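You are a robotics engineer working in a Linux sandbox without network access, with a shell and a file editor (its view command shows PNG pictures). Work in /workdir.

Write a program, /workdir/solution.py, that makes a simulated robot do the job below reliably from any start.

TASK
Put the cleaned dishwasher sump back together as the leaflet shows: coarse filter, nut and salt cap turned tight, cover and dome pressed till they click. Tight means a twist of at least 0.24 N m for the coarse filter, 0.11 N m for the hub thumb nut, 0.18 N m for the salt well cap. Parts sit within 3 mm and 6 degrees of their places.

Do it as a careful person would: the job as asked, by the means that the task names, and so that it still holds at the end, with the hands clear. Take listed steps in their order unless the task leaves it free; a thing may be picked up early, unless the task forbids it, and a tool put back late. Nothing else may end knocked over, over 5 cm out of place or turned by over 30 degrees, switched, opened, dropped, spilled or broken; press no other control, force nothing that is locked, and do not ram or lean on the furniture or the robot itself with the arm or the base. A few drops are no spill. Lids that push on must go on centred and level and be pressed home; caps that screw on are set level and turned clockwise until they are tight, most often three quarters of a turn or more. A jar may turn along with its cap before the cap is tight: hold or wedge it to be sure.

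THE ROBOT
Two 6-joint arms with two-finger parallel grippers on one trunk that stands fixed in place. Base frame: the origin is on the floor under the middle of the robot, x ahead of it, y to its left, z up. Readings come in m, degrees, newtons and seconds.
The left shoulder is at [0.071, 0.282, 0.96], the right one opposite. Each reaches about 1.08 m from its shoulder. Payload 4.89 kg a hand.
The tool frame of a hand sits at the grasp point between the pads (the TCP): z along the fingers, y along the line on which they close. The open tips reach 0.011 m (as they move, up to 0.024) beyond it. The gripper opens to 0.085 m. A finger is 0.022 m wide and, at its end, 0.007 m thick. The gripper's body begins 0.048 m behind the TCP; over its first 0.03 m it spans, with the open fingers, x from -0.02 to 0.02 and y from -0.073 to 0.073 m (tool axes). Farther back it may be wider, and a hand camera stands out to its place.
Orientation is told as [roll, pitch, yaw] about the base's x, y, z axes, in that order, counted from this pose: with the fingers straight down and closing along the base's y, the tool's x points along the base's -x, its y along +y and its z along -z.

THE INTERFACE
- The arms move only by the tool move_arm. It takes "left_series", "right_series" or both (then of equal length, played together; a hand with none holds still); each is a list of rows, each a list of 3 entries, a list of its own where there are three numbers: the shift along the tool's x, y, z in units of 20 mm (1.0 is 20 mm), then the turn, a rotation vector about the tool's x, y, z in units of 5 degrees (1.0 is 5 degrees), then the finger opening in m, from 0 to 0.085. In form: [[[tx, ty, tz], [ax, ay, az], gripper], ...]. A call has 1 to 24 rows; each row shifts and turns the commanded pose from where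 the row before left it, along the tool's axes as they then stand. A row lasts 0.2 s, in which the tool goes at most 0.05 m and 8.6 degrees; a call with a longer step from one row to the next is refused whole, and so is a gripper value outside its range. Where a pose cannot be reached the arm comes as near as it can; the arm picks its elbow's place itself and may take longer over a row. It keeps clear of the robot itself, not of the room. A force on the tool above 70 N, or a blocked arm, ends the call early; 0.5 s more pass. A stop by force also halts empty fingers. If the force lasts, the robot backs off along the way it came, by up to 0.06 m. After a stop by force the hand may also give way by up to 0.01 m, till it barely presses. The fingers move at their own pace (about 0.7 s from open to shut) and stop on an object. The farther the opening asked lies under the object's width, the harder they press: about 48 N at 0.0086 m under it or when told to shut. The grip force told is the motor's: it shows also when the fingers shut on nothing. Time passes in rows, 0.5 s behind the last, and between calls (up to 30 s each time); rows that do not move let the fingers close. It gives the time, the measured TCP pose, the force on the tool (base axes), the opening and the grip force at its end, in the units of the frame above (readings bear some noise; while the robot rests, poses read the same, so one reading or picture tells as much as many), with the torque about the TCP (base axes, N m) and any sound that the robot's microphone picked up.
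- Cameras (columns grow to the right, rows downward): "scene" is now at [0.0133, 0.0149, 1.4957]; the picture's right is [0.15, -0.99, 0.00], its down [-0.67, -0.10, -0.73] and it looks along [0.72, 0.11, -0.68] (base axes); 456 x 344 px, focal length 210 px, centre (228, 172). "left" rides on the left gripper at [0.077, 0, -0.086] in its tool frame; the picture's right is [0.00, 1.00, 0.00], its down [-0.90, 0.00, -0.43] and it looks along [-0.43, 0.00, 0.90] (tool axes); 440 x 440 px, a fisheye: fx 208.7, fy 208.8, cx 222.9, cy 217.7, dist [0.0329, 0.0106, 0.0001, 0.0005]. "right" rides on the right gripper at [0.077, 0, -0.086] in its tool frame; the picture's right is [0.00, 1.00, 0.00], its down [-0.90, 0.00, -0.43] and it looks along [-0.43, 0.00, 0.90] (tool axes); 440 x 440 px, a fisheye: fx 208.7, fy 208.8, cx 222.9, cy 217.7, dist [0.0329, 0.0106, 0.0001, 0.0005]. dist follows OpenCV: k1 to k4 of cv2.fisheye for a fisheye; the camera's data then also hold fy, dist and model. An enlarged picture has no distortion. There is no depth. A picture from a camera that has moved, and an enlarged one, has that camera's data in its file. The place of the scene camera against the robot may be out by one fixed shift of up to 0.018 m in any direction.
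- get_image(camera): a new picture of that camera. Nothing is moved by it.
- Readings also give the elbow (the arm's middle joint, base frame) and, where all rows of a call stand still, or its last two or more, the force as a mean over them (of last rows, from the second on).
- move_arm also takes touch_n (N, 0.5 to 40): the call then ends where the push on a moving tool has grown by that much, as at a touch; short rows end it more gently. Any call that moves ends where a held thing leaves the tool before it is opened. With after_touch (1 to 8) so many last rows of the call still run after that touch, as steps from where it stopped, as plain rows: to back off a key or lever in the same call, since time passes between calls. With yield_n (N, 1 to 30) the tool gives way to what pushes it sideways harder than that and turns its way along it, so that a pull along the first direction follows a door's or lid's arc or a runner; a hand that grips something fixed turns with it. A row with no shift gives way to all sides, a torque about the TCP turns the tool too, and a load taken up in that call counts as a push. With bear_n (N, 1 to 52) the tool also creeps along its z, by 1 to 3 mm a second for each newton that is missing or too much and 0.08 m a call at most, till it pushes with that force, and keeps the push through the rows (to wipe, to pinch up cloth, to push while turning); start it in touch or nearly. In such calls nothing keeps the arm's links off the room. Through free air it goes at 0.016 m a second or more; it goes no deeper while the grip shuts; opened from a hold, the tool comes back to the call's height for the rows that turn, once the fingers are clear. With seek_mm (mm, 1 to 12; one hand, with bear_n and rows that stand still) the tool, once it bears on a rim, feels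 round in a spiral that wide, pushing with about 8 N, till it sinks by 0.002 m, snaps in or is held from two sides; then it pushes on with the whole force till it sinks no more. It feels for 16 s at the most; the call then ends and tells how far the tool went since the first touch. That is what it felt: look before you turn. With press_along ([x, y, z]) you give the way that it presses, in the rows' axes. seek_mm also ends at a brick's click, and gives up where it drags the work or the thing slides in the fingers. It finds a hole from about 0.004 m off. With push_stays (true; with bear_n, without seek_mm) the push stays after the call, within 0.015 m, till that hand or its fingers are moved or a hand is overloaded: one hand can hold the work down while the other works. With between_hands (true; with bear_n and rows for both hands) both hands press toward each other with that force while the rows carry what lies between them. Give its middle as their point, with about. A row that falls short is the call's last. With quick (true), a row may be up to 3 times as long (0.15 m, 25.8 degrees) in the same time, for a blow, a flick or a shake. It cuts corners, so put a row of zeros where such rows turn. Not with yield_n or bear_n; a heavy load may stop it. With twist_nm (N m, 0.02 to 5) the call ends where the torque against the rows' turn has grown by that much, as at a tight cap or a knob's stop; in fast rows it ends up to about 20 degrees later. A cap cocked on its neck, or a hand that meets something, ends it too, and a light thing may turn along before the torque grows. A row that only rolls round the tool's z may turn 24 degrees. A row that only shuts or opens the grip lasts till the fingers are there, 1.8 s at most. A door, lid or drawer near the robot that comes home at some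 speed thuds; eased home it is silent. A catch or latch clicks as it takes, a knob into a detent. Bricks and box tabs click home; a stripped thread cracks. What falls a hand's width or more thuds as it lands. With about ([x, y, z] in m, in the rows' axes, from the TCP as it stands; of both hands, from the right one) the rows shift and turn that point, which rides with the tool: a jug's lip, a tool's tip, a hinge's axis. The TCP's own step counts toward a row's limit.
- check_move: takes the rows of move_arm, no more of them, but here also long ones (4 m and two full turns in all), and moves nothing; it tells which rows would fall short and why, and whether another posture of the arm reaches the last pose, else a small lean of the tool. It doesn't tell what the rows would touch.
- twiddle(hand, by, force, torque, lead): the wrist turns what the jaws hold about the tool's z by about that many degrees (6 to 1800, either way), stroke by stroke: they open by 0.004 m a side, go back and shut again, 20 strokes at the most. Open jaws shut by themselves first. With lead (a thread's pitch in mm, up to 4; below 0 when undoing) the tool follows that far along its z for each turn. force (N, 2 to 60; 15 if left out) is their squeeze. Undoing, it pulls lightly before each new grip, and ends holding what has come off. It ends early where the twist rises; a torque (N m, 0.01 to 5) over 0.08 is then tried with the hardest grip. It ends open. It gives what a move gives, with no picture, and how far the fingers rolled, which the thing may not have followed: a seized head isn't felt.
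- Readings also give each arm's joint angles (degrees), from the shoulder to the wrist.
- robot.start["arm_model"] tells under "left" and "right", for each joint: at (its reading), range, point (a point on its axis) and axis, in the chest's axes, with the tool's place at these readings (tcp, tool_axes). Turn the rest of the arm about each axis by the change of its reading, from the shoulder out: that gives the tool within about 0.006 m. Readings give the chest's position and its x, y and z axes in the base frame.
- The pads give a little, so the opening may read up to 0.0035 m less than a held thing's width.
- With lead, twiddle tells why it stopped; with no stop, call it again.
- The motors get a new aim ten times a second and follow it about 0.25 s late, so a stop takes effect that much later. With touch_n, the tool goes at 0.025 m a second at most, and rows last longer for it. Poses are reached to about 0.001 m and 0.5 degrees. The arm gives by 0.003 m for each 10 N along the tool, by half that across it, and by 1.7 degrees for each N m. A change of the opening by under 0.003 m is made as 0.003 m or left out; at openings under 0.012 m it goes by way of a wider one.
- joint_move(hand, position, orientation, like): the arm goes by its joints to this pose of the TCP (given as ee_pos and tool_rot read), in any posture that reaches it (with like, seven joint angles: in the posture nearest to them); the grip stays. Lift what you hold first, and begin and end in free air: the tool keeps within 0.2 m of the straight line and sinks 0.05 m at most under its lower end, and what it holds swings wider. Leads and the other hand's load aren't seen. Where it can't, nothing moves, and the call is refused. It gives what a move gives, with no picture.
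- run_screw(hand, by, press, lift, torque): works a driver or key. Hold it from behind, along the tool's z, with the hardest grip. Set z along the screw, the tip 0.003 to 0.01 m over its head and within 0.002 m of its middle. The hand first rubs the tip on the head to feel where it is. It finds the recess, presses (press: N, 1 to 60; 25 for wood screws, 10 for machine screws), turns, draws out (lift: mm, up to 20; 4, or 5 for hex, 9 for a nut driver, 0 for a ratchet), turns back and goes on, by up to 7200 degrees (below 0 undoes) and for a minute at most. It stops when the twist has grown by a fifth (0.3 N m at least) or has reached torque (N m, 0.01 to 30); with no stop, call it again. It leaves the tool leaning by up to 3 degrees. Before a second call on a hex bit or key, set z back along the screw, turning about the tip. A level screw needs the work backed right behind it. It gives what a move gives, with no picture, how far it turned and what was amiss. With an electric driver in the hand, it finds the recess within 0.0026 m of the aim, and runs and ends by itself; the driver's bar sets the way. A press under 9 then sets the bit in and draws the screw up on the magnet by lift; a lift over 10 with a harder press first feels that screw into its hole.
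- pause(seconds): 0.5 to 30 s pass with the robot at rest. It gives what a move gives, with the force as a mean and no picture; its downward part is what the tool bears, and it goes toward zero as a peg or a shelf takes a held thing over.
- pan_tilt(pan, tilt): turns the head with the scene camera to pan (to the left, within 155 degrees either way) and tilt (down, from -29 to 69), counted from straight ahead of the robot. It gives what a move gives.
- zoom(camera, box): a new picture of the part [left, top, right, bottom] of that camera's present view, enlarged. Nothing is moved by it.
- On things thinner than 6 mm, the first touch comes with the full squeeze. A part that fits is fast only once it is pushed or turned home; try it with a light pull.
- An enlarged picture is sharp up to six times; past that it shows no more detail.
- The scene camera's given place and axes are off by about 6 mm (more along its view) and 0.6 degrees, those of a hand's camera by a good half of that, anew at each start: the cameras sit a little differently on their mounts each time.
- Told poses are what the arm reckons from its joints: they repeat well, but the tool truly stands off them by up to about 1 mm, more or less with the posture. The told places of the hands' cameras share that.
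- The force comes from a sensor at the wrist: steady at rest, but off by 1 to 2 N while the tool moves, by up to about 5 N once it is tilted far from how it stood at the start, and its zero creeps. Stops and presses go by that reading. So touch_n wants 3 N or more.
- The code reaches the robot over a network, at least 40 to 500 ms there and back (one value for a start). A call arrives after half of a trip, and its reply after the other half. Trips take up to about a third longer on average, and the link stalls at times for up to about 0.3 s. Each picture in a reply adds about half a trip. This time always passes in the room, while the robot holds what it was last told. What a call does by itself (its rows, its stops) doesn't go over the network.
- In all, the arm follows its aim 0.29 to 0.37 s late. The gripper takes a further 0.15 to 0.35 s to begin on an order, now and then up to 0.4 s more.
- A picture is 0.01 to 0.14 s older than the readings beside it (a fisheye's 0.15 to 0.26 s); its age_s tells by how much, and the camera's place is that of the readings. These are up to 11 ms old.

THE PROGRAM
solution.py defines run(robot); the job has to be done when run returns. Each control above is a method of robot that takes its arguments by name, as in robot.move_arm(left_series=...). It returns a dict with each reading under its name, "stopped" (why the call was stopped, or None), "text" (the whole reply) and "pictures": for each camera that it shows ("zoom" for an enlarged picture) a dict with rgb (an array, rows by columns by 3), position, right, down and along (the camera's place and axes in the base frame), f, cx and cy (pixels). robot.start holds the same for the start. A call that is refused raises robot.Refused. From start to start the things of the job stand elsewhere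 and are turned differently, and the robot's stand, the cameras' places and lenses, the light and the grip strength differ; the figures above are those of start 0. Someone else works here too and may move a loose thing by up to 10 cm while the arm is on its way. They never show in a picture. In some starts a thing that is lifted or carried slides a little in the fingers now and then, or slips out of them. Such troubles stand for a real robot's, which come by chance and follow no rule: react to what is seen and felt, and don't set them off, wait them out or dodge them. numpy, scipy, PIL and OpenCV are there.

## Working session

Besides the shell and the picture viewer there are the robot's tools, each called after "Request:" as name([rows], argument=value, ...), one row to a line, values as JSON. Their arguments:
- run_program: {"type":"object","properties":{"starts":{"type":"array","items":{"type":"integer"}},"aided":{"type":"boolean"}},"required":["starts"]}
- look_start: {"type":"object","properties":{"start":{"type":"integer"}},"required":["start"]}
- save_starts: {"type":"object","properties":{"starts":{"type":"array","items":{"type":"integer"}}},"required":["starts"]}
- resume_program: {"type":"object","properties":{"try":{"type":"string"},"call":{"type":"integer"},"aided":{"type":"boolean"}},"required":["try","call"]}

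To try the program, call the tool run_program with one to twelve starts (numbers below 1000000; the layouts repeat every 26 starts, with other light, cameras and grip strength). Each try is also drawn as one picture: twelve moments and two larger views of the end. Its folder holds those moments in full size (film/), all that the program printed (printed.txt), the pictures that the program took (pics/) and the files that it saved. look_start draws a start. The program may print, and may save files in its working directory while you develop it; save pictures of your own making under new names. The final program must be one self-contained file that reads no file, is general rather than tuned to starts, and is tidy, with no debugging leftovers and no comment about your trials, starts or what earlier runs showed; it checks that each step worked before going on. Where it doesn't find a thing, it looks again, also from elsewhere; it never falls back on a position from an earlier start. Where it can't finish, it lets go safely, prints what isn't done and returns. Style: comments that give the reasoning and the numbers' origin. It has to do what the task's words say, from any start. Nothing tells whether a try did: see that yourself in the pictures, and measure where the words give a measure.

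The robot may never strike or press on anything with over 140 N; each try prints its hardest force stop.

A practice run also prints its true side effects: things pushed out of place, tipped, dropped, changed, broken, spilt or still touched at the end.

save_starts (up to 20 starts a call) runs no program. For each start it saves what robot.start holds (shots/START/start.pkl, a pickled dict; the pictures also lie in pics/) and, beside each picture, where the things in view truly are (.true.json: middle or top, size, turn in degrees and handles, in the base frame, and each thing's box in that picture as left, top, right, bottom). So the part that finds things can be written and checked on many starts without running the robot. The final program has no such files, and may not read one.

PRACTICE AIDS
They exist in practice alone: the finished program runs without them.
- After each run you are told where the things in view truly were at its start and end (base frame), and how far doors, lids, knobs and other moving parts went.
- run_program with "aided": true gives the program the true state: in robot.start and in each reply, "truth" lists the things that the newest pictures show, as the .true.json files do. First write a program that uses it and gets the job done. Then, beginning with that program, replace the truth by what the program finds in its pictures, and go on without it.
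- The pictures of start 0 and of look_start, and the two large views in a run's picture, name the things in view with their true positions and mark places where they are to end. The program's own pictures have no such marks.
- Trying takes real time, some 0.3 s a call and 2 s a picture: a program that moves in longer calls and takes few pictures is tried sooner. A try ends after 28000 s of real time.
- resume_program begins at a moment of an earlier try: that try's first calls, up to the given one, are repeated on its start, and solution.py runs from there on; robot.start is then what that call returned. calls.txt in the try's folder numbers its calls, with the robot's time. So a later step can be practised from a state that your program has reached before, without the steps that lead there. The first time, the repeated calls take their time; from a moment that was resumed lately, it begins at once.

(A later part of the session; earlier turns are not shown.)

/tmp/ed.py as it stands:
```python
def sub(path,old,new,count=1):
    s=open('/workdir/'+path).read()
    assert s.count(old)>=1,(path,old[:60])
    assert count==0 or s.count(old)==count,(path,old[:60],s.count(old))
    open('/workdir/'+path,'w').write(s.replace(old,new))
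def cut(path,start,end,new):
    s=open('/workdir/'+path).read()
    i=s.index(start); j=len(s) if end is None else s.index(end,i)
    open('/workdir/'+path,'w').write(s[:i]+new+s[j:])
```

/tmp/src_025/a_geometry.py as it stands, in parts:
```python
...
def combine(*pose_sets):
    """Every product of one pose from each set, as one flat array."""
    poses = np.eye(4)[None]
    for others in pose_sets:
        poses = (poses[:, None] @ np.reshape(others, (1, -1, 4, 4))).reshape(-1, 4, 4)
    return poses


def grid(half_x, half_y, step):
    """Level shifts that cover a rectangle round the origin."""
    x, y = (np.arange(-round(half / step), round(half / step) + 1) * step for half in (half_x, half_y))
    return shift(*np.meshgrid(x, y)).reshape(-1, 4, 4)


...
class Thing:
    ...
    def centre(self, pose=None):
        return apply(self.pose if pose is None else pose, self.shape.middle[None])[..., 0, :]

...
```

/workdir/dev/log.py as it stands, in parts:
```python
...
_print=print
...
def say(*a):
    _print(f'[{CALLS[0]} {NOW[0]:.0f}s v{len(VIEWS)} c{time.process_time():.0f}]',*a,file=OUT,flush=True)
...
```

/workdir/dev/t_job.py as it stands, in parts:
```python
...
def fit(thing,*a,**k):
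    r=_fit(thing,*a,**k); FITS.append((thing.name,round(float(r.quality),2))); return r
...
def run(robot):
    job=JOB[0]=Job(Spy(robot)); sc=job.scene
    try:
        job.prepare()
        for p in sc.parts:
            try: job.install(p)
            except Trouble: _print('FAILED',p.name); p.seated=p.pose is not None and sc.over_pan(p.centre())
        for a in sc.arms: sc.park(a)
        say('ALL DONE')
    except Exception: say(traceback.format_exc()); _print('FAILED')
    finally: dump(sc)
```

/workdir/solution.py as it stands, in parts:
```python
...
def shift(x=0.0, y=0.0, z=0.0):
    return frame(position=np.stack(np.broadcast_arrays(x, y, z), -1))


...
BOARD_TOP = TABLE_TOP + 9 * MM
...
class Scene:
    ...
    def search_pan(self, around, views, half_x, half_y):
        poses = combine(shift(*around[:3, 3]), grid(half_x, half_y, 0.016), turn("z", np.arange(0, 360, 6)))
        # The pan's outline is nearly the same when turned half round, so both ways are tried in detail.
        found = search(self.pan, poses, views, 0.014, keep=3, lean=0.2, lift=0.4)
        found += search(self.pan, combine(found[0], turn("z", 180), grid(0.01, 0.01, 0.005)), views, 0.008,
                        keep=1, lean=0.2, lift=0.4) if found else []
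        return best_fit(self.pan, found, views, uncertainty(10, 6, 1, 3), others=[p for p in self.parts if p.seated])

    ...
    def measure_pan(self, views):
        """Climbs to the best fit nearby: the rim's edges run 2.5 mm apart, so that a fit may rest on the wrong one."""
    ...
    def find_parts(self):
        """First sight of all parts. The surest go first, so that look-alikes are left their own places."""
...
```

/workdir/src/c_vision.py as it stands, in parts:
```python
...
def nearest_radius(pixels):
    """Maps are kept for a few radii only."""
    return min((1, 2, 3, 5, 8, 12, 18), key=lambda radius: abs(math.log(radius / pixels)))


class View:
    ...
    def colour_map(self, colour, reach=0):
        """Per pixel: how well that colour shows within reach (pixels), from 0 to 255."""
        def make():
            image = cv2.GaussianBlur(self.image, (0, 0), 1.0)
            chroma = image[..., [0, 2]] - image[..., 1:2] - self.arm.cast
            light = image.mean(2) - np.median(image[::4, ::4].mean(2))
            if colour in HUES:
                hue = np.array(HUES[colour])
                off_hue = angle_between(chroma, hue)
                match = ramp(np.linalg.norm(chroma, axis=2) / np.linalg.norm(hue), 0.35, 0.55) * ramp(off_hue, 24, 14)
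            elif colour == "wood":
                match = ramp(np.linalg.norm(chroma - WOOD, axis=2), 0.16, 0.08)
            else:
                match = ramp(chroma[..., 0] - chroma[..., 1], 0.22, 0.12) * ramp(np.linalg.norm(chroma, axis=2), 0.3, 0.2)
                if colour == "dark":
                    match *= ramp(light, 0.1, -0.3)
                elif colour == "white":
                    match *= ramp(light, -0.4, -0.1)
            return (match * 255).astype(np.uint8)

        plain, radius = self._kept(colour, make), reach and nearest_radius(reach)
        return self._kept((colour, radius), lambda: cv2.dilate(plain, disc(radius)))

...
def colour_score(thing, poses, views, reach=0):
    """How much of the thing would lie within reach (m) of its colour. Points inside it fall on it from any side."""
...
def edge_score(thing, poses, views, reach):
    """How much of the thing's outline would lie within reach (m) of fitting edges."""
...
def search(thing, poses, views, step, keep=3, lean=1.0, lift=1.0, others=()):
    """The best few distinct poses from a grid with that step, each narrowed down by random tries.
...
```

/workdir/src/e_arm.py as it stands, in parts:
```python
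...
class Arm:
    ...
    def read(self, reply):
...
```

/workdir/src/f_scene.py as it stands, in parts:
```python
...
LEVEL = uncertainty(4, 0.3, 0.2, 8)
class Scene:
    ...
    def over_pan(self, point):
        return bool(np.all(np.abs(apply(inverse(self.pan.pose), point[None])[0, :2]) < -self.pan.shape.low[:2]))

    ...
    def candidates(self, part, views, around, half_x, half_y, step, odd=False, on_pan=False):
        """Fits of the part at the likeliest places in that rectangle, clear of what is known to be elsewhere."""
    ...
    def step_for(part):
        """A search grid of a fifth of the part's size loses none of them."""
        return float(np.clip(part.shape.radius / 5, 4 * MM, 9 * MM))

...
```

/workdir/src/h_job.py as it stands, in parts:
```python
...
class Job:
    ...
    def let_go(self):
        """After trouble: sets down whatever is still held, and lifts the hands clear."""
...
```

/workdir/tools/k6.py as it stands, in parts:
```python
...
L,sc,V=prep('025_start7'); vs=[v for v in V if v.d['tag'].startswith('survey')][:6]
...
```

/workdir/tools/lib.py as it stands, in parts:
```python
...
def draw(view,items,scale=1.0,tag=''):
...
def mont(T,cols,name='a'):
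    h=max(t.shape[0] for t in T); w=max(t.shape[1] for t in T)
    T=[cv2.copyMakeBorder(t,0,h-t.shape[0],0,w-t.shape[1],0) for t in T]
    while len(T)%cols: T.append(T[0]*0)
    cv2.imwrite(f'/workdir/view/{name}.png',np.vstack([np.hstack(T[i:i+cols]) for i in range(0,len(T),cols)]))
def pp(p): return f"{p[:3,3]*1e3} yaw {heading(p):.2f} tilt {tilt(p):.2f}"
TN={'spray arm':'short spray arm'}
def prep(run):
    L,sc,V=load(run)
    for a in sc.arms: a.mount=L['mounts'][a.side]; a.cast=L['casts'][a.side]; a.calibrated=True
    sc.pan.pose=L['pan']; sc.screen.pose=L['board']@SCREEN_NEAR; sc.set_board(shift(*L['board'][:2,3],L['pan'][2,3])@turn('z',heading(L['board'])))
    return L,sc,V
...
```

Request:
run_program(starts=[0,1,3,4,5,7,8,9,10,11,12], aided=true)

```text
start 0: the program ran to its end; ended at 3 s after 3 calls; force stops 0; side effects: none; picture: runs/026_start0/film.png
truly, at the start (base frame, m): sump pan middle [0.894, 0.091, 0.812], turned 86.0 degrees; check valve middle [0.696, 0.319, 0.759], turned -54.0 degrees; sump sieve middle [0.835, 0.395, 0.761], turned -90.0 degrees; fine filter middle [0.73, 0.4, 0.782], turned -90.0 degrees; bearing ring middle [0.693, -0.038, 0.753], turned -115.0 degrees; short spray arm middle [0.72, 0.13, 0.757], turned -90.0 degrees; float middle [0.905, -0.269, 0.757], turned 119.0 degrees; salt seal middle [0.746, -0.219, 0.753], turned 67.0 degrees; feed pipe middle [0.915, -0.13, 0.784], turned 93.0 degrees; pump cover middle [0.688, 0.462, 0.757], turned 83.0 degrees; coarse filter middle [0.963, 0.458, 0.773], turned -146.0 degrees; hub thumb nut middle [0.691, -0.112, 0.758], turned 20.0 degrees; float dome middle [0.87, -0.187, 0.763], turned 172.0 degrees; salt well cap middle [0.998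, -0.129, 0.758], turned -128.0 degrees
truly, at the end (base frame, m): sump pan middle [0.894, 0.091, 0.812], turned 86.0 degrees; check valve middle [0.696, 0.319, 0.759], turned -54.0 degrees; sump sieve middle [0.835, 0.395, 0.761], turned -90.0 degrees; fine filter middle [0.73, 0.4, 0.782], turned -90.0 degrees; bearing ring middle [0.693, -0.038, 0.753], turned -115.0 degrees; short spray arm middle [0.72, 0.13, 0.757], turned -90.0 degrees; float middle [0.905, -0.269, 0.757], turned 119.0 degrees; salt seal middle [0.746, -0.219, 0.753], turned 67.0 degrees; feed pipe middle [0.915, -0.13, 0.784], turned 93.0 degrees; pump cover middle [0.688, 0.462, 0.757], turned 83.0 degrees; coarse filter middle [0.963, 0.458, 0.773], turned -146.0 degrees; hub thumb nut middle [0.691, -0.112, 0.758], turned 20.0 degrees; float dome middle [0.87, -0.187, 0.763], turned 172.0 degrees; salt well cap middle [0.998, -0.129, 0.758], turned -128.0 degrees
FAILED

start 1: the program ran to its end; ended at 3 s after 3 calls; force stops 0; side effects: none; picture: runs/026_start1/film.png
truly, at the start (base frame, m): sump pan middle [0.847, 0.03, 0.812], turned -90.0 degrees; check valve middle [0.68, 0.441, 0.754], turned -105.0 degrees; sump sieve middle [0.807, 0.393, 0.761], turned -86.0 degrees; fine filter middle [0.662, 0.229, 0.782], turned 157.0 degrees; bearing ring middle [0.748, -0.195, 0.753], turned 78.0 degrees; short spray arm middle [0.67, 0.03, 0.757], turned -90.0 degrees; float middle [0.973, -0.16, 0.757], turned -149.0 degrees; salt seal middle [0.9, -0.35, 0.753], turned 109.0 degrees; feed pipe middle [0.625, -0.242, 0.784], turned 170.0 degrees; pump cover middle [0.876, 0.24, 0.757], turned -127.0 degrees; coarse filter middle [0.953, 0.332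, 0.773], turned 146.0 degrees; hub thumb nut middle [0.832, -0.172, 0.758], turned 52.0 degrees; float dome middle [0.775, -0.298, 0.763], turned 72.0 degrees; salt well cap middle [0.895, -0.257, 0.758], turned -72.0 degrees
truly, at the end (base frame, m): sump pan middle [0.847, 0.03, 0.812], turned -90.0 degrees; check valve middle [0.68, 0.441, 0.754], turned -105.0 degrees; sump sieve middle [0.807, 0.393, 0.761], turned -86.0 degrees; fine filter middle [0.662, 0.229, 0.782], turned 157.0 degrees; bearing ring middle [0.748, -0.195, 0.753], turned 78.0 degrees; short spray arm middle [0.67, 0.03, 0.757], turned -90.0 degrees; float middle [0.973, -0.16, 0.757], turned -149.0 degrees; salt seal middle [0.9, -0.35, 0.753], turned 109.0 degrees; feed pipe middle [0.625, -0.242, 0.784], turned 170.0 degrees; pump cover middle [0.876, 0.24, 0.757], turned -127.0 degrees; coarse filter middle [0.953, 0.332, 0.773], turned 146.0 degrees; hub thumb nut middle [0.832, -0.172, 0.758], turned 52.0 degrees; float dome middle [0.775, -0.298, 0.763], turned 72.0 degrees; salt well cap middle [0.895, -0.257, 0.758], turned -72.0 degrees
FAILED

start 3: the program ran to its end; ended at 3 s after 3 calls; force stops 0; side effects: none; picture: runs/026_start3/film.png
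truly, at the start (base frame, m): sump pan middle [0.847, 0.03, 0.812], turned -90.0 degrees; check valve middle [0.671, 0.215, 0.759], turned -67.0 degrees; sump sieve middle [0.785, 0.295, 0.761], turned -90.0 degrees; fine filter middle [0.642, 0.299, 0.782], turned 105.0 degrees; bearing ring middle [0.655, -0.129, 0.753], turned 5.0 degrees; short spray arm middle [0.655, 0.062, 0.757], turned -90.0 degrees; float middle [0.661, -0.191, 0.757], turned 87.0 degrees; salt seal middle [0.855, -0.369, 0.753], turned 100.0 degrees; feed pipe middle [0.935, -0.291, 0.784], turned -7.0 degrees; pump cover middle [0.641, 0.397, 0.757], turned -93.0 degrees; coarse filter middle [0.924, 0.3, 0.773], turned 88.0 degrees; hub thumb nut middle [0.68, -0.24, 0.758], turned -90.0 degrees; float dome middle [0.663, -0.347, 0.763], turned 11.0 degrees; salt well cap middle [0.816, -0.216, 0.758], turned -50.0 degrees
truly, at the end (base frame, m): sump pan middle [0.847, 0.03, 0.812], turned -90.0 degrees; check valve middle [0.671, 0.215, 0.759], turned -67.0 degrees; sump sieve middle [0.785, 0.295, 0.761], turned -90.0 degrees; fine filter middle [0.642, 0.299, 0.782], turned 105.0 degrees; bearing ring middle [0.655, -0.129, 0.753], turned 5.0 degrees; short spray arm middle [0.655, 0.062, 0.757], turned -90.0 degrees; float middle [0.661, -0.191, 0.757], turned 87.0 degrees; salt seal middle [0.855, -0.369, 0.753], turned 100.0 degrees; feed pipe middle [0.935, -0.291, 0.784], turned -7.0 degrees; pump cover middle [0.641, 0.397, 0.757], turned -93.0 degrees; coarse filter middle [0.924, 0.3, 0.773], turned 88.0 degrees; hub thumb nut middle [0.68, -0.24, 0.758], turned -90.0 degrees; float dome middle [0.663, -0.347, 0.763], turned 11.0 degrees; salt well cap middle [0.816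, -0.216, 0.758], turned -50.0 degrees
FAILED

start 4: the program ran to its end; ended at 2 s after 3 calls; force stops 0; side effects: none; picture: runs/026_start4/film.png
truly, at the start (base frame, m): sump pan middle [0.847, 0.13, 0.812], turned -90.0 degrees; check valve middle [0.625, 0.426, 0.759], turned 84.0 degrees; sump sieve middle [0.785, 0.395, 0.761], turned -90.0 degrees; fine filter middle [0.649, 0.344, 0.782], turned 29.0 degrees; bearing ring middle [0.674, -0.035, 0.753], turned 55.0 degrees; short spray arm middle [0.67, 0.13, 0.757], turned -90.0 degrees; float middle [0.776, -0.175, 0.757], turned 141.0 degrees; salt seal middle [0.975, -0.094, 0.753], turned 58.0 degrees; feed pipe middle [0.674, -0.261, 0.784], turned 152.0 degrees; pump cover middle [0.896, 0.413, 0.757], turned 7.0 degrees; coarse filter middle [0.816, 0.525, 0.77], turned 61.0 degrees; hub thumb nut middle [0.717, -0.14, 0.758], turned 22.0 degrees; float dome middle [0.75, -0.073, 0.763], turned -138.0 degrees; salt well cap middle [0.865, -0.242, 0.758], turned 47.0 degrees
truly, at the end (base frame, m): sump pan middle [0.847, 0.13, 0.812], turned -90.0 degrees; check valve middle [0.625, 0.426, 0.759], turned 84.0 degrees; sump sieve middle [0.785, 0.395, 0.761], turned -90.0 degrees; fine filter middle [0.649, 0.344, 0.782], turned 29.0 degrees; bearing ring middle [0.674, -0.035, 0.753], turned 55.0 degrees; short spray arm middle [0.67, 0.13, 0.757], turned -90.0 degrees; float middle [0.776, -0.175, 0.757], turned 141.0 degrees; salt seal middle [0.975, -0.094, 0.753], turned 58.0 degrees; feed pipe middle [0.674, -0.261, 0.784], turned 152.0 degrees; pump cover middle [0.896, 0.413, 0.757], turned 7.0 degrees; coarse filter middle [0.816, 0.525, 0.77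], turned 61.0 degrees; hub thumb nut middle [0.717, -0.14, 0.758], turned 22.0 degrees; float dome middle [0.75, -0.073, 0.763], turned -138.0 degrees; salt well cap middle [0.865, -0.242, 0.758], turned 47.0 degrees
FAILED

start 5: the program ran to its end; ended at 3 s after 3 calls; force stops 0; side effects: none; picture: runs/026_start5/film.png
truly, at the start (base frame, m): sump pan middle [0.894, 0.097, 0.812], turned -90.0 degrees; check valve middle [0.669, 0.343, 0.759], turned -120.0 degrees; sump sieve middle [0.899, 0.457, 0.761], turned 22.0 degrees; fine filter middle [0.73, 0.29, 0.782], turned 103.0 degrees; bearing ring middle [0.819, -0.149, 0.753], turned -170.0 degrees; short spray arm middle [0.696, 0.048, 0.757], turned 79.0 degrees; float middle [0.877, -0.284, 0.757], turned 121.0 degrees; salt seal middle [1.011, -0.127, 0.753], turned 129.0 degrees; feed pipe middle [0.897, -0.196, 0.784], turned -14.0 degrees; pump cover middle [0.747, 0.378, 0.757], turned 97.0 degrees; coarse filter middle [0.973, 0.309, 0.773], turned 170.0 degrees; hub thumb nut middle [0.803, -0.264, 0.758], turned 168.0 degrees; float dome middle [0.76, -0.185, 0.763], turned 168.0 degrees; salt well cap middle [0.995, -0.232, 0.758], turned 37.0 degrees
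truly, at the end (base frame, m): sump pan middle [0.894, 0.097, 0.812], turned -90.0 degrees; check valve middle [0.669, 0.343, 0.759], turned -120.0 degrees; sump sieve middle [0.899, 0.457, 0.761], turned 22.0 degrees; fine filter middle [0.73, 0.29, 0.782], turned 103.0 degrees; bearing ring middle [0.819, -0.149, 0.753], turned -170.0 degrees; short spray arm middle [0.696, 0.048, 0.757], turned 79.0 degrees; float middle [0.877, -0.284, 0.757], turned 121.0 degrees; salt seal middle [1.011, -0.127, 0.753], turned 129.0 degrees; feed pipe middle [0.897, -0.196, 0.784], turned -14.0 degrees; pump cover middle [0.747, 0.378, 0.757], turned 97.0 degrees; coarse filter middle [0.973, 0.309, 0.773], turned 170.0 degrees; hub thumb nut middle [0.803, -0.264, 0.758], turned 168.0 degrees; float dome middle [0.76, -0.185, 0.763], turned 168.0 degrees; salt well cap middle [0.995, -0.232, 0.758], turned 37.0 degrees
FAILED

start 7: the program ran to its end; ended at 3 s after 3 calls; force stops 0; side effects: none; picture: runs/026_start7/film.png
truly, at the start (base frame, m): sump pan middle [0.847, 0.03, 0.812], turned -90.0 degrees; check valve middle [0.748, 0.273, 0.759], turned 82.0 degrees; sump sieve middle [0.836, 0.366, 0.761], turned 4.0 degrees; fine filter middle [0.654, 0.413, 0.782], turned -135.0 degrees; bearing ring middle [0.828, -0.354, 0.753], turned -172.0 degrees; short spray arm middle [0.67, 0.03, 0.757], turned -90.0 degrees; float middle [0.723, -0.322, 0.757], turned -171.0 degrees; salt seal middle [0.833, -0.252, 0.753], turned 126.0 degrees; feed pipe middle [0.892, -0.329, 0.784], turned -27.0 degrees; pump cover middle [0.81, 0.265, 0.757], turned 93.0 degrees; coarse filter middle [0.981, 0.232, 0.773], turned 27.0 degrees; hub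 thumb nut middle [0.695, -0.19, 0.758], turned 139.0 degrees; float dome middle [0.651, -0.311, 0.763], turned 79.0 degrees; salt well cap middle [0.942, -0.248, 0.758], turned 174.0 degrees; sump board middle [0.82, 0.03, 0.75], turned -90.0 degrees
truly, at the end (base frame, m): sump pan middle [0.847, 0.03, 0.812], turned -90.0 degrees; check valve middle [0.748, 0.273, 0.759], turned 82.0 degrees; sump sieve middle [0.836, 0.366, 0.761], turned 4.0 degrees; fine filter middle [0.654, 0.413, 0.782], turned -135.0 degrees; bearing ring middle [0.828, -0.354, 0.753], turned -172.0 degrees; short spray arm middle [0.67, 0.03, 0.757], turned -90.0 degrees; float middle [0.723, -0.322, 0.757], turned -171.0 degrees; salt seal middle [0.833, -0.252, 0.753], turned 126.0 degrees; feed pipe middle [0.892, -0.329, 0.784], turned -27.0 degrees; pump cover middle [0.81, 0.265, 0.757], turned 93.0 degrees; coarse filter middle [0.981, 0.232, 0.773], turned 27.0 degrees; hub thumb nut middle [0.695, -0.19, 0.758], turned 139.0 degrees; float dome middle [0.651, -0.311, 0.763], turned 79.0 degrees; salt well cap middle [0.942, -0.248, 0.758], turned 174.0 degrees
FAILED

start 8: the program ran to its end; ended at 3 s after 3 calls; force stops 0; side effects: none; picture: runs/026_start8/film.png
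truly, at the start (base frame, m): sump pan middle [0.847, 0.03, 0.812], turned -90.0 degrees; check valve middle [0.629, 0.274, 0.759], turned -93.0 degrees; sump sieve middle [0.744, 0.399, 0.761], turned 108.0 degrees; fine filter middle [0.906, 0.232, 0.782], turned 81.0 degrees; bearing ring middle [0.744, -0.338, 0.753], turned -156.0 degrees; short spray arm middle [0.678, 0.074, 0.757], turned 91.0 degrees; float middle [0.923, -0.164, 0.757], turned -175.0 degrees; salt seal middle [0.77, -0.21, 0.753], turned -90.0 degrees; feed pipe middle [0.965, -0.179, 0.784], turned 179.0 degrees; pump cover middle [0.638, 0.393, 0.757], turned -96.0 degrees; coarse filter middle [0.944, 0.347, 0.773], turned 173.0 degrees; hub thumb nut middle [0.665, -0.202, 0.758], turned 138.0 degrees; float dome middle [0.864, -0.34, 0.763], turned -17.0 degrees; salt well cap middle [0.952, -0.281, 0.758], turned -150.0 degrees
truly, at the end (base frame, m): sump pan middle [0.847, 0.03, 0.812], turned -90.0 degrees; check valve middle [0.629, 0.274, 0.759], turned -93.0 degrees; sump sieve middle [0.744, 0.399, 0.761], turned 108.0 degrees; fine filter middle [0.906, 0.232, 0.782], turned 81.0 degrees; bearing ring middle [0.744, -0.338, 0.753], turned -156.0 degrees; short spray arm middle [0.678, 0.074, 0.757], turned 91.0 degrees; float middle [0.923, -0.164, 0.757], turned -175.0 degrees; salt seal middle [0.77, -0.21, 0.753], turned -90.0 degrees; feed pipe middle [0.965, -0.179, 0.784], turned 179.0 degrees; pump cover middle [0.638, 0.393, 0.757], turned -96.0 degrees; coarse filter middle [0.944, 0.347, 0.773], turned 173.0 degrees; hub thumb nut middle [0.665, -0.202, 0.758], turned 138.0 degrees; float dome middle [0.864, -0.34, 0.763], turned -17.0 degrees; salt well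 cap middle [0.952, -0.281, 0.758], turned -150.0 degrees
FAILED

start 9: the program ran to its end; ended at 2 s after 3 calls; force stops 0; side effects: none; picture: runs/026_start9/film.png
truly, at the start (base frame, m): sump pan middle [0.897, 0.13, 0.812], turned -90.0 degrees; check valve middle [0.906, 0.339, 0.759], turned -162.0 degrees; sump sieve middle [0.874, 0.498, 0.761], turned 40.0 degrees; fine filter middle [0.793, 0.367, 0.782], turned -172.0 degrees; bearing ring middle [0.691, -0.019, 0.753], turned -47.0 degrees; short spray arm middle [0.72, 0.13, 0.757], turned -90.0 degrees; float middle [0.679, -0.153, 0.757], turned 103.0 degrees; salt seal middle [0.814, -0.1, 0.753], turned -55.0 degrees; feed pipe middle [1.013, -0.087, 0.784], turned -29.0 degrees; pump cover middle [0.718, 0.503, 0.757], turned -118.0 degrees; coarse filter middle [0.708, 0.425, 0.773], turned -51.0 degrees; hub thumb nut middle [0.728, -0.102, 0.758], turned 73.0 degrees; float dome middle [0.982, -0.192, 0.763], turned -1.0 degrees; salt well cap middle [0.91, -0.222, 0.758], turned -14.0 degrees
truly, at the end (base frame, m): sump pan middle [0.897, 0.13, 0.812], turned -90.0 degrees; check valve middle [0.906, 0.339, 0.759], turned -162.0 degrees; sump sieve middle [0.874, 0.498, 0.761], turned 40.0 degrees; fine filter middle [0.793, 0.367, 0.782], turned -172.0 degrees; bearing ring middle [0.691, -0.019, 0.753], turned -47.0 degrees; short spray arm middle [0.72, 0.13, 0.757], turned -90.0 degrees; float middle [0.679, -0.153, 0.757], turned 103.0 degrees; salt seal middle [0.814, -0.1, 0.753], turned -55.0 degrees; feed pipe middle [1.013, -0.087, 0.784], turned -29.0 degrees; pump cover middle [0.718, 0.503, 0.757], turned -118.0 degrees; coarse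 filter middle [0.708, 0.425, 0.773], turned -51.0 degrees; hub thumb nut middle [0.728, -0.102, 0.758], turned 73.0 degrees; float dome middle [0.982, -0.192, 0.763], turned -1.0 degrees; salt well cap middle [0.91, -0.222, 0.758], turned -14.0 degrees
FAILED

start 10: the program ran to its end; ended at 3 s after 3 calls; force stops 0; side effects: none; picture: runs/026_start10/film.png
truly, at the start (base frame, m): sump pan middle [0.897, 0.08, 0.812], turned -90.0 degrees; check valve middle [0.729, 0.509, 0.75], turned 96.0 degrees; sump sieve middle [0.835, 0.345, 0.761], turned -90.0 degrees; fine filter middle [0.842, 0.534, 0.765], turned 171.0 degrees; bearing ring middle [0.746, -0.146, 0.753], turned -40.0 degrees; short spray arm middle [0.72, 0.08, 0.757], turned -90.0 degrees; float middle [0.783, -0.225, 0.757], turned 164.0 degrees; salt seal middle [0.827, -0.124, 0.753], turned 164.0 degrees; feed pipe middle [0.86, -0.305, 0.784], turned -163.0 degrees; pump cover middle [0.924, 0.394, 0.757], turned -15.0 degrees; coarse filter middle [0.722, 0.429, 0.773], turned 110.0 degrees; hub thumb nut middle [0.977, -0.198, 0.758], turned -26.0 degrees; float dome middle [0.924, -0.318, 0.763], turned -109.0 degrees; salt well cap middle [1.014, -0.119, 0.758], turned 176.0 degrees; sump board middle [0.87, 0.08, 0.75], turned -90.0 degrees
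truly, at the end (base frame, m): sump pan middle [0.897, 0.08, 0.812], turned -90.0 degrees; check valve middle [0.729, 0.509, 0.75], turned 96.0 degrees; sump sieve middle [0.835, 0.345, 0.761], turned -90.0 degrees; fine filter middle [0.842, 0.534, 0.765], turned 171.0 degrees; bearing ring middle [0.746, -0.146, 0.753], turned -40.0 degrees; short spray arm middle [0.72, 0.08, 0.757], turned -90.0 degrees; float middle [0.783, -0.225, 0.757], turned 164.0 degrees; salt seal middle [0.827, -0.124, 0.753], turned 164.0 degrees; feed pipe middle [0.86, -0.305, 0.784], turned -163.0 degrees; pump cover middle [0.924, 0.394, 0.757], turned -15.0 degrees; coarse filter middle [0.722, 0.429, 0.773], turned 110.0 degrees; hub thumb nut middle [0.977, -0.198, 0.758], turned -26.0 degrees; float dome middle [0.924, -0.318, 0.763], turned -109.0 degrees; salt well cap middle [1.014, -0.119, 0.758], turned 176.0 degrees; sump board middle [0.87, 0.08, 0.75], turned -90.0 degrees
FAILED

start 11: the program ran to its end; ended at 3 s after 3 calls; force stops 0; side effects: none; picture: runs/026_start11/film.png
truly, at the start (base frame, m): sump pan middle [0.897, 0.08, 0.812], turned -90.0 degrees; check valve middle [0.697, 0.258, 0.759], turned -148.0 degrees; sump sieve middle [0.876, 0.441, 0.761], turned -26.0 degrees; fine filter middle [0.73, 0.35, 0.782], turned -90.0 degrees; bearing ring middle [0.676, -0.173, 0.753], turned -76.0 degrees; short spray arm middle [0.72, 0.08, 0.757], turned -90.0 degrees; float middle [0.745, -0.176, 0.757], turned 59.0 degrees; salt seal middle [1.015, -0.146, 0.753], turned 50.0 degrees; feed pipe middle [0.875, -0.14, 0.784], turned 39.0 degrees; pump cover middle [0.722, 0.489, 0.754], turned -108.0 degrees; coarse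 filter middle [0.901, 0.313, 0.773], turned -11.0 degrees; hub thumb nut middle [0.876, -0.192, 0.758], turned -43.0 degrees; float dome middle [0.717, -0.311, 0.763], turned 57.0 degrees; salt well cap middle [0.995, -0.272, 0.758], turned -110.0 degrees
truly, at the end (base frame, m): sump pan middle [0.897, 0.08, 0.812], turned -90.0 degrees; check valve middle [0.697, 0.258, 0.759], turned -148.0 degrees; sump sieve middle [0.876, 0.441, 0.761], turned -26.0 degrees; fine filter middle [0.73, 0.35, 0.782], turned -90.0 degrees; bearing ring middle [0.676, -0.173, 0.753], turned -76.0 degrees; short spray arm middle [0.72, 0.08, 0.757], turned -90.0 degrees; float middle [0.745, -0.176, 0.757], turned 59.0 degrees; salt seal middle [1.015, -0.146, 0.753], turned 50.0 degrees; feed pipe middle [0.875, -0.14, 0.784], turned 39.0 degrees; pump cover middle [0.722, 0.489, 0.754], turned -108.0 degrees; coarse filter middle [0.901, 0.313, 0.773], turned -11.0 degrees; hub thumb nut middle [0.876, -0.192, 0.758], turned -43.0 degrees; float dome middle [0.717, -0.311, 0.763], turned 57.0 degrees; salt well cap middle [0.995, -0.272, 0.758], turned -110.0 degrees
FAILED

start 12: the program ran to its end; ended at 3 s after 3 calls; force stops 0; side effects: none; picture: runs/026_start12/film.png
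truly, at the start (base frame, m): sump pan middle [0.847, 0.03, 0.812], turned -90.0 degrees; check valve middle [0.657, 0.304, 0.759], turned 25.0 degrees; sump sieve middle [0.841, 0.395, 0.761], turned 3.0 degrees; fine filter middle [0.967, 0.231, 0.782], turned 85.0 degrees; bearing ring middle [0.706, -0.24, 0.753], turned 173.0 degrees; short spray arm middle [0.68, -0.024, 0.757], turned 91.0 degrees; float middle [0.671, -0.18, 0.757], turned 130.0 degrees; salt seal middle [0.786, -0.179, 0.753], turned 105.0 degrees; feed pipe middle [0.946, -0.284, 0.784], turned 160.0 degrees; pump cover middle [0.676, 0.218, 0.757], turned -178.0 degrees; coarse filter middle [0.88, 0.276, 0.773], turned 116.0 degrees; hub thumb nut middle [0.737, -0.378, 0.755], turned -102.0 degrees; float dome middle [0.68, -0.31, 0.763], turned -90.0 degrees; salt well cap middle [0.81, -0.352, 0.758], turned -167.0 degrees
truly, at the end (base frame, m): sump pan middle [0.847, 0.03, 0.812], turned -90.0 degrees; check valve middle [0.657, 0.304, 0.759], turned 25.0 degrees; sump sieve middle [0.841, 0.395, 0.761], turned 3.0 degrees; fine filter middle [0.967, 0.231, 0.782], turned 85.0 degrees; bearing ring middle [0.706, -0.24, 0.753], turned 173.0 degrees; short spray arm middle [0.68, -0.024, 0.757], turned 91.0 degrees; float middle [0.671, -0.18, 0.757], turned 130.0 degrees; salt seal middle [0.786, -0.179, 0.753], turned 105.0 degrees; feed pipe middle [0.946, -0.284, 0.784], turned 160.0 degrees; pump cover middle [0.676, 0.218, 0.757], turned -178.0 degrees; coarse filter middle [0.88, 0.276, 0.773], turned 116.0 degrees; hub thumb nut middle [0.737, -0.378, 0.755], turned -102.0 degrees; float dome middle [0.68, -0.31, 0.763], turned -90.0 degrees; salt well cap middle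 [0.81, -0.352, 0.758], turned -167.0 degrees
FAILED
```

```bash
cd /workdir; tail -12 runs/026_start0/trace.txt
```

```text
           ~~~~~~~~~~^^^^^^^^^^^^^^^^^^^^^^^^^^^^^^^^^^^^^^^^^^^^^^^^^^^^^^^^^^^
  File "solution.py", line 445, in _kept
    self._cache[key] = make()
                       ~~~~^^
  File "solution.py", line 529, in <lambda>
    return self._kept((colour, radius), lambda: cv2.dilate(plain, disc(radius)))
                                                                  ~~~~^^^^^^^^
  File "solution.py", line 424, in disc
    return cv2.getStructuringElement(cv2.MORPH_ELLIPSE, (2 * radius + 1,) * 2)
           ~~~~~~~~~~~~~~~~~~~~~~~~~^^^^^^^^^^^^^^^^^^^^^^^^^^^^^^^^^^^^^^^^^^
TypeError: Can't parse 'ksize'. Sequence item with index 0 has a wrong type
```

```bash
cd /workdir; python - <<'E'
exec(open('/workdir/tools/ed.py').read())
sub('src/c_vision.py',"reach and nearest_radius(reach)","nearest_radius(reach) if reach else 0")
sub('dev/t_job.py',"            except Trouble: _print('FAILED',p.name); p.seated=p.pose is not None and sc.over_pan(p.centre())",
"""            except RuntimeError: raise
            except Exception as e:
                if not isinstance(e,Trouble): say(traceback.format_exc()); job.let_go()
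                _print('FAILED',p.name); p.seated=p.pose is not None and sc.over_pan(p.centre())""")
E
cat tools/k6.py; cat tools/k7.py
```

```text
exec(open('/workdir/tools/lib.py').read())
L,sc,V=prep('025_start7'); vs=[v for v in V if v.d['tag'].startswith('survey')][:6]
T=[draw(v,[],0.8,i) for i,v in enumerate(vs)]
mont(T,3)
tr=vs[-1].d['truth']
for name in ('pump cover','salt seal'):
    p=[p for p in sc.parts if p.name==name][0]
    pose=shift(*tr[name]['centre'][:2],sc.board.pose[2,3])
    g=search(p,combine(grid(.004,.004,.002),pose),vs,0.003,keep=1,lean=.3,lift=.3)
    print(name,[ (round(fit(p,x,vs,LEVEL).quality,2), x[:3,3]*1e3) for x in g],colour_score(p,pose[None],vs),edge_score(p,pose[None],vs,0.003))
    for f in sc.candidates(p,vs,sc.board.pose,0.23,0.47,sc.step_for(p)): print('   ',round(f.quality,2),pp(f.pose))
exec(open('/workdir/tools/lib.py').read())
for s in map(int,sys.argv[2:]):
    L,sc,V=prep(f'{sys.argv[1]}_start{s}'); print('start',s)
    for side in ('right','left'): print(' ',side,offset(np.eye(4),L['mounts'][side])*[1e3,1e3,1e3,57.3,57.3,57.3])
    pan=[v for v in V if v.d['tag'].startswith('survey')][0].d['pan']; print('  pan',pp(pan),V[0].d['truth'].get('sump pan',{}).get('centre'))
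    for i,v in enumerate(V):
        if v.d['tag'].startswith('calib'):
            g=search(sc.pan,combine(pan,grid(0.008,0.008,0.004)),[v],0.004,keep=1,lean=0.4)
            f=best_fit(sc.pan,g+[pan],[v],uncertainty(5,5,1,1)); f=fit(sc.pan,f.pose,[v],uncertainty(10,10,2,2),widths=(.6,.5,.4,.4))
            print('  ',i,v.arm.side,round(f.quality,2),offset(pan,f.pose)*[1e3,1e3,1e3,57.3,57.3,57.3])
```

```bash
cd /workdir; cat > tools/smoke.py <<'E'
exec(open('/workdir/tools/lib.py').read())
for run in sys.argv[1:]:
    L,sc,V=prep(run); vs=[v for v in V if v.d['tag'].startswith('survey')][:6]; tr=vs[-1].d['truth']
    t=time.time()
    s=sc.search_pan(shift(0.85,0.03,BOARD_TOP),V[:2],0.2,0.35); print('pan',round(s.quality,2),pp(s.pose))
    sc.pan.pose=vs[0].d['pan']
    m=sc.measure_pan(vs[2:3]); print('measure',round(m.quality,2),pp(m.pose),pp(sc.pan.pose))
    sc.survey=lambda slant=8: vs
    sc.find_parts()
    print([(p.name[-6:],None if p.pose is None else round(float(np.linalg.norm(p.centre()-tr[TN.get(p.name,p.name)]['centre'])*1e3),1)) for p in sc.parts],sc.holder.pose is not None,round(time.time()-t))
E
python tools/smoke.py 025_start7 & python tools/smoke.py 025_start5; wait; python -m pyflakes solution.py 2>&1 | head
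```

```text
pan 0.51 [886.29 103.53 743.22] yaw -90.35 tilt 1.31
measure 0.54 [881.85  97.43 748.51] yaw -90.27 tilt 0.00 [881.62  97.57 748.51] yaw -90.15 tilt 0.00
[(' valve', 3.1), (' cover', 0.9), (' sieve', 0.9), ('filter', 0.5), ('filter', 0.6), ('d pipe', 0.7), ('t seal', 1.5), ('float', 0.9), ('ll cap', 0.9), ('t dome', 0.6), ('g ring', 0.9), ('ay arm', 1.4), ('mb nut', 0.6)] True 47
pan 0.73 [836.17  34.79 743.  ] yaw -89.80 tilt 0.98
measure 0.66 [835.69  31.43 747.95] yaw -89.38 tilt 0.00 [835.41  30.24 747.95] yaw -89.39 tilt 0.03
[(' valve', 1.3), (' cover', 3.4), (' sieve', 1.9), ('filter', 2.3), ('filter', None), ('d pipe', 2.1), ('t seal', 1.9), ('float', 1.6), ('ll cap', 1.0), ('t dome', 1.3), ('g ring', 2.5), ('ay arm', 2.0), ('mb nut', 1.3)] True 53
python3.13: No module named pyflakes
```

```bash
cd /workdir; cat > tools/k9.py <<'E'
exec(open('/workdir/tools/lib.py').read())
L,sc,V=prep('025_start7'); vs=[v for v in V if v.d['tag'].startswith('survey')][:6]
sc.pan.pose=vs[0].d['pan']
tr=vs[-1].d['truth']
p=sc.parts[4]; print(tr[p.name])
pose=shift(*tr[p.name]['centre'][:2],sc.board.pose[2,3])
g=search(p,combine(grid(.004,.004,.002),pose),vs,0.003,keep=1,lean=.3,lift=.3)
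print([ (round(fit(p,x,vs,LEVEL,others=[sc.pan]).quality,2), x[:3,3]*1e3) for x in g],colour_score(p,pose[None],vs),edge_score(p,pose[None],vs,0.003))
for f in sc.candidates(p,vs,sc.board.pose,0.23,0.47,sc.step_for(p)): print('   ',round(f.quality,2),pp(f.pose))
mont([draw(v,[(p,g[0])],0.8,i) for i,v in enumerate(vs)],3)
E
python tools/k9.py; grep "found coarse" runs/025_start7/trace.txt
```

```text
{'name': 'coarse filter', 'centre': [0.981, 0.232, 0.773], 'size': [0.053, 0.053, 0.07], 'yaw': 27.0, 'tilt': 83, 'foot_top_z': [0.743, 0.804]}
[(np.float64(0.35), array([984.94, 239.46, 748.01]))] [0.62] [0.23]
    0.6 [644.38 414.26 753.26] yaw -12.19 tilt 9.62
    0.46 [957.49 224.83 773.91] yaw 25.30 tilt 90.04
    0.34 [ 672.08 -312.38  767.06] yaw -176.11 tilt 71.51
    0.35 [677.76 396.09 773.76] yaw 134.34 tilt 90.43
[51 125s v23 c51]   found coarse filter [1015.18  247.45  764.16] yaw -157.4 tilt 83.6  truth-err [ 3.52 -0.65 -4.98] ttilt 83
```

View /workdir/view/a.png

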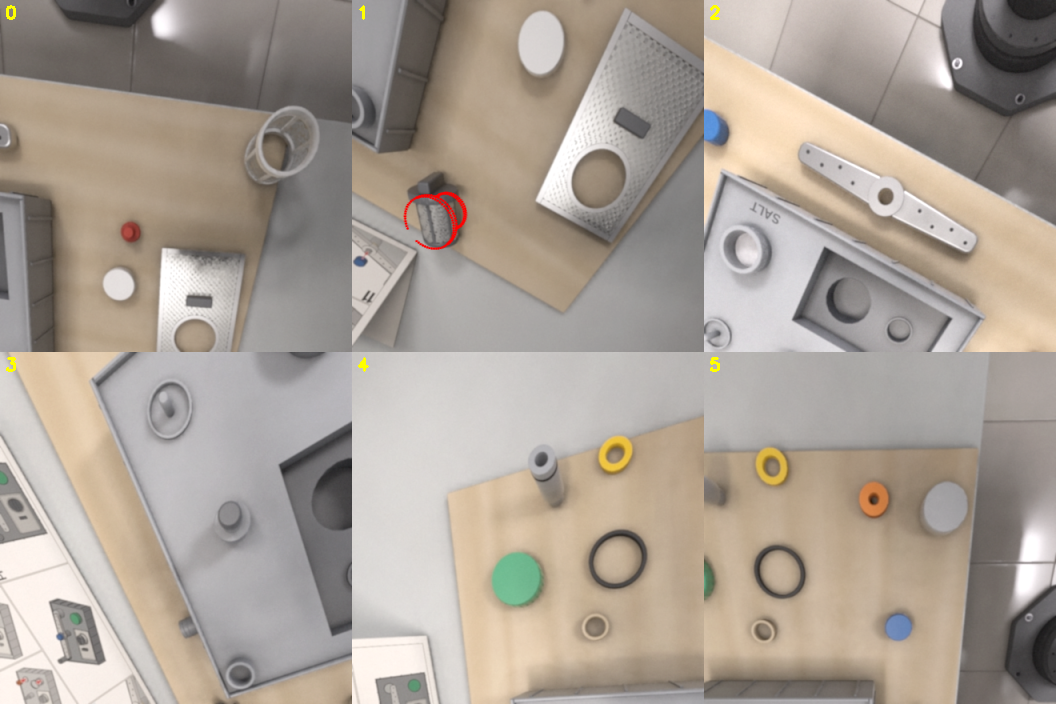

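```bash
cd /workdir; ./mk t_job; rm -rf runs/026_*; cat > tools/names.py <<'E'
# crude check for undefined global names
import sys,builtins,dis,types,os
os.chdir('/tmp'); sys.path.insert(0,'/workdir')
import solution as S
def walk(c):
    for i in dis.get_instructions(c):
        if i.opname=='LOAD_GLOBAL' and not hasattr(S,i.argval) and not hasattr(builtins,i.argval): print('undefined',i.argval,c.co_name)
    for k in c.co_consts:
        if isinstance(k,types.CodeType): walk(k)
walk(compile(open('/workdir/solution.py').read(),'s','exec'))
E
python tools/names.py
```

```text
(no output)
```

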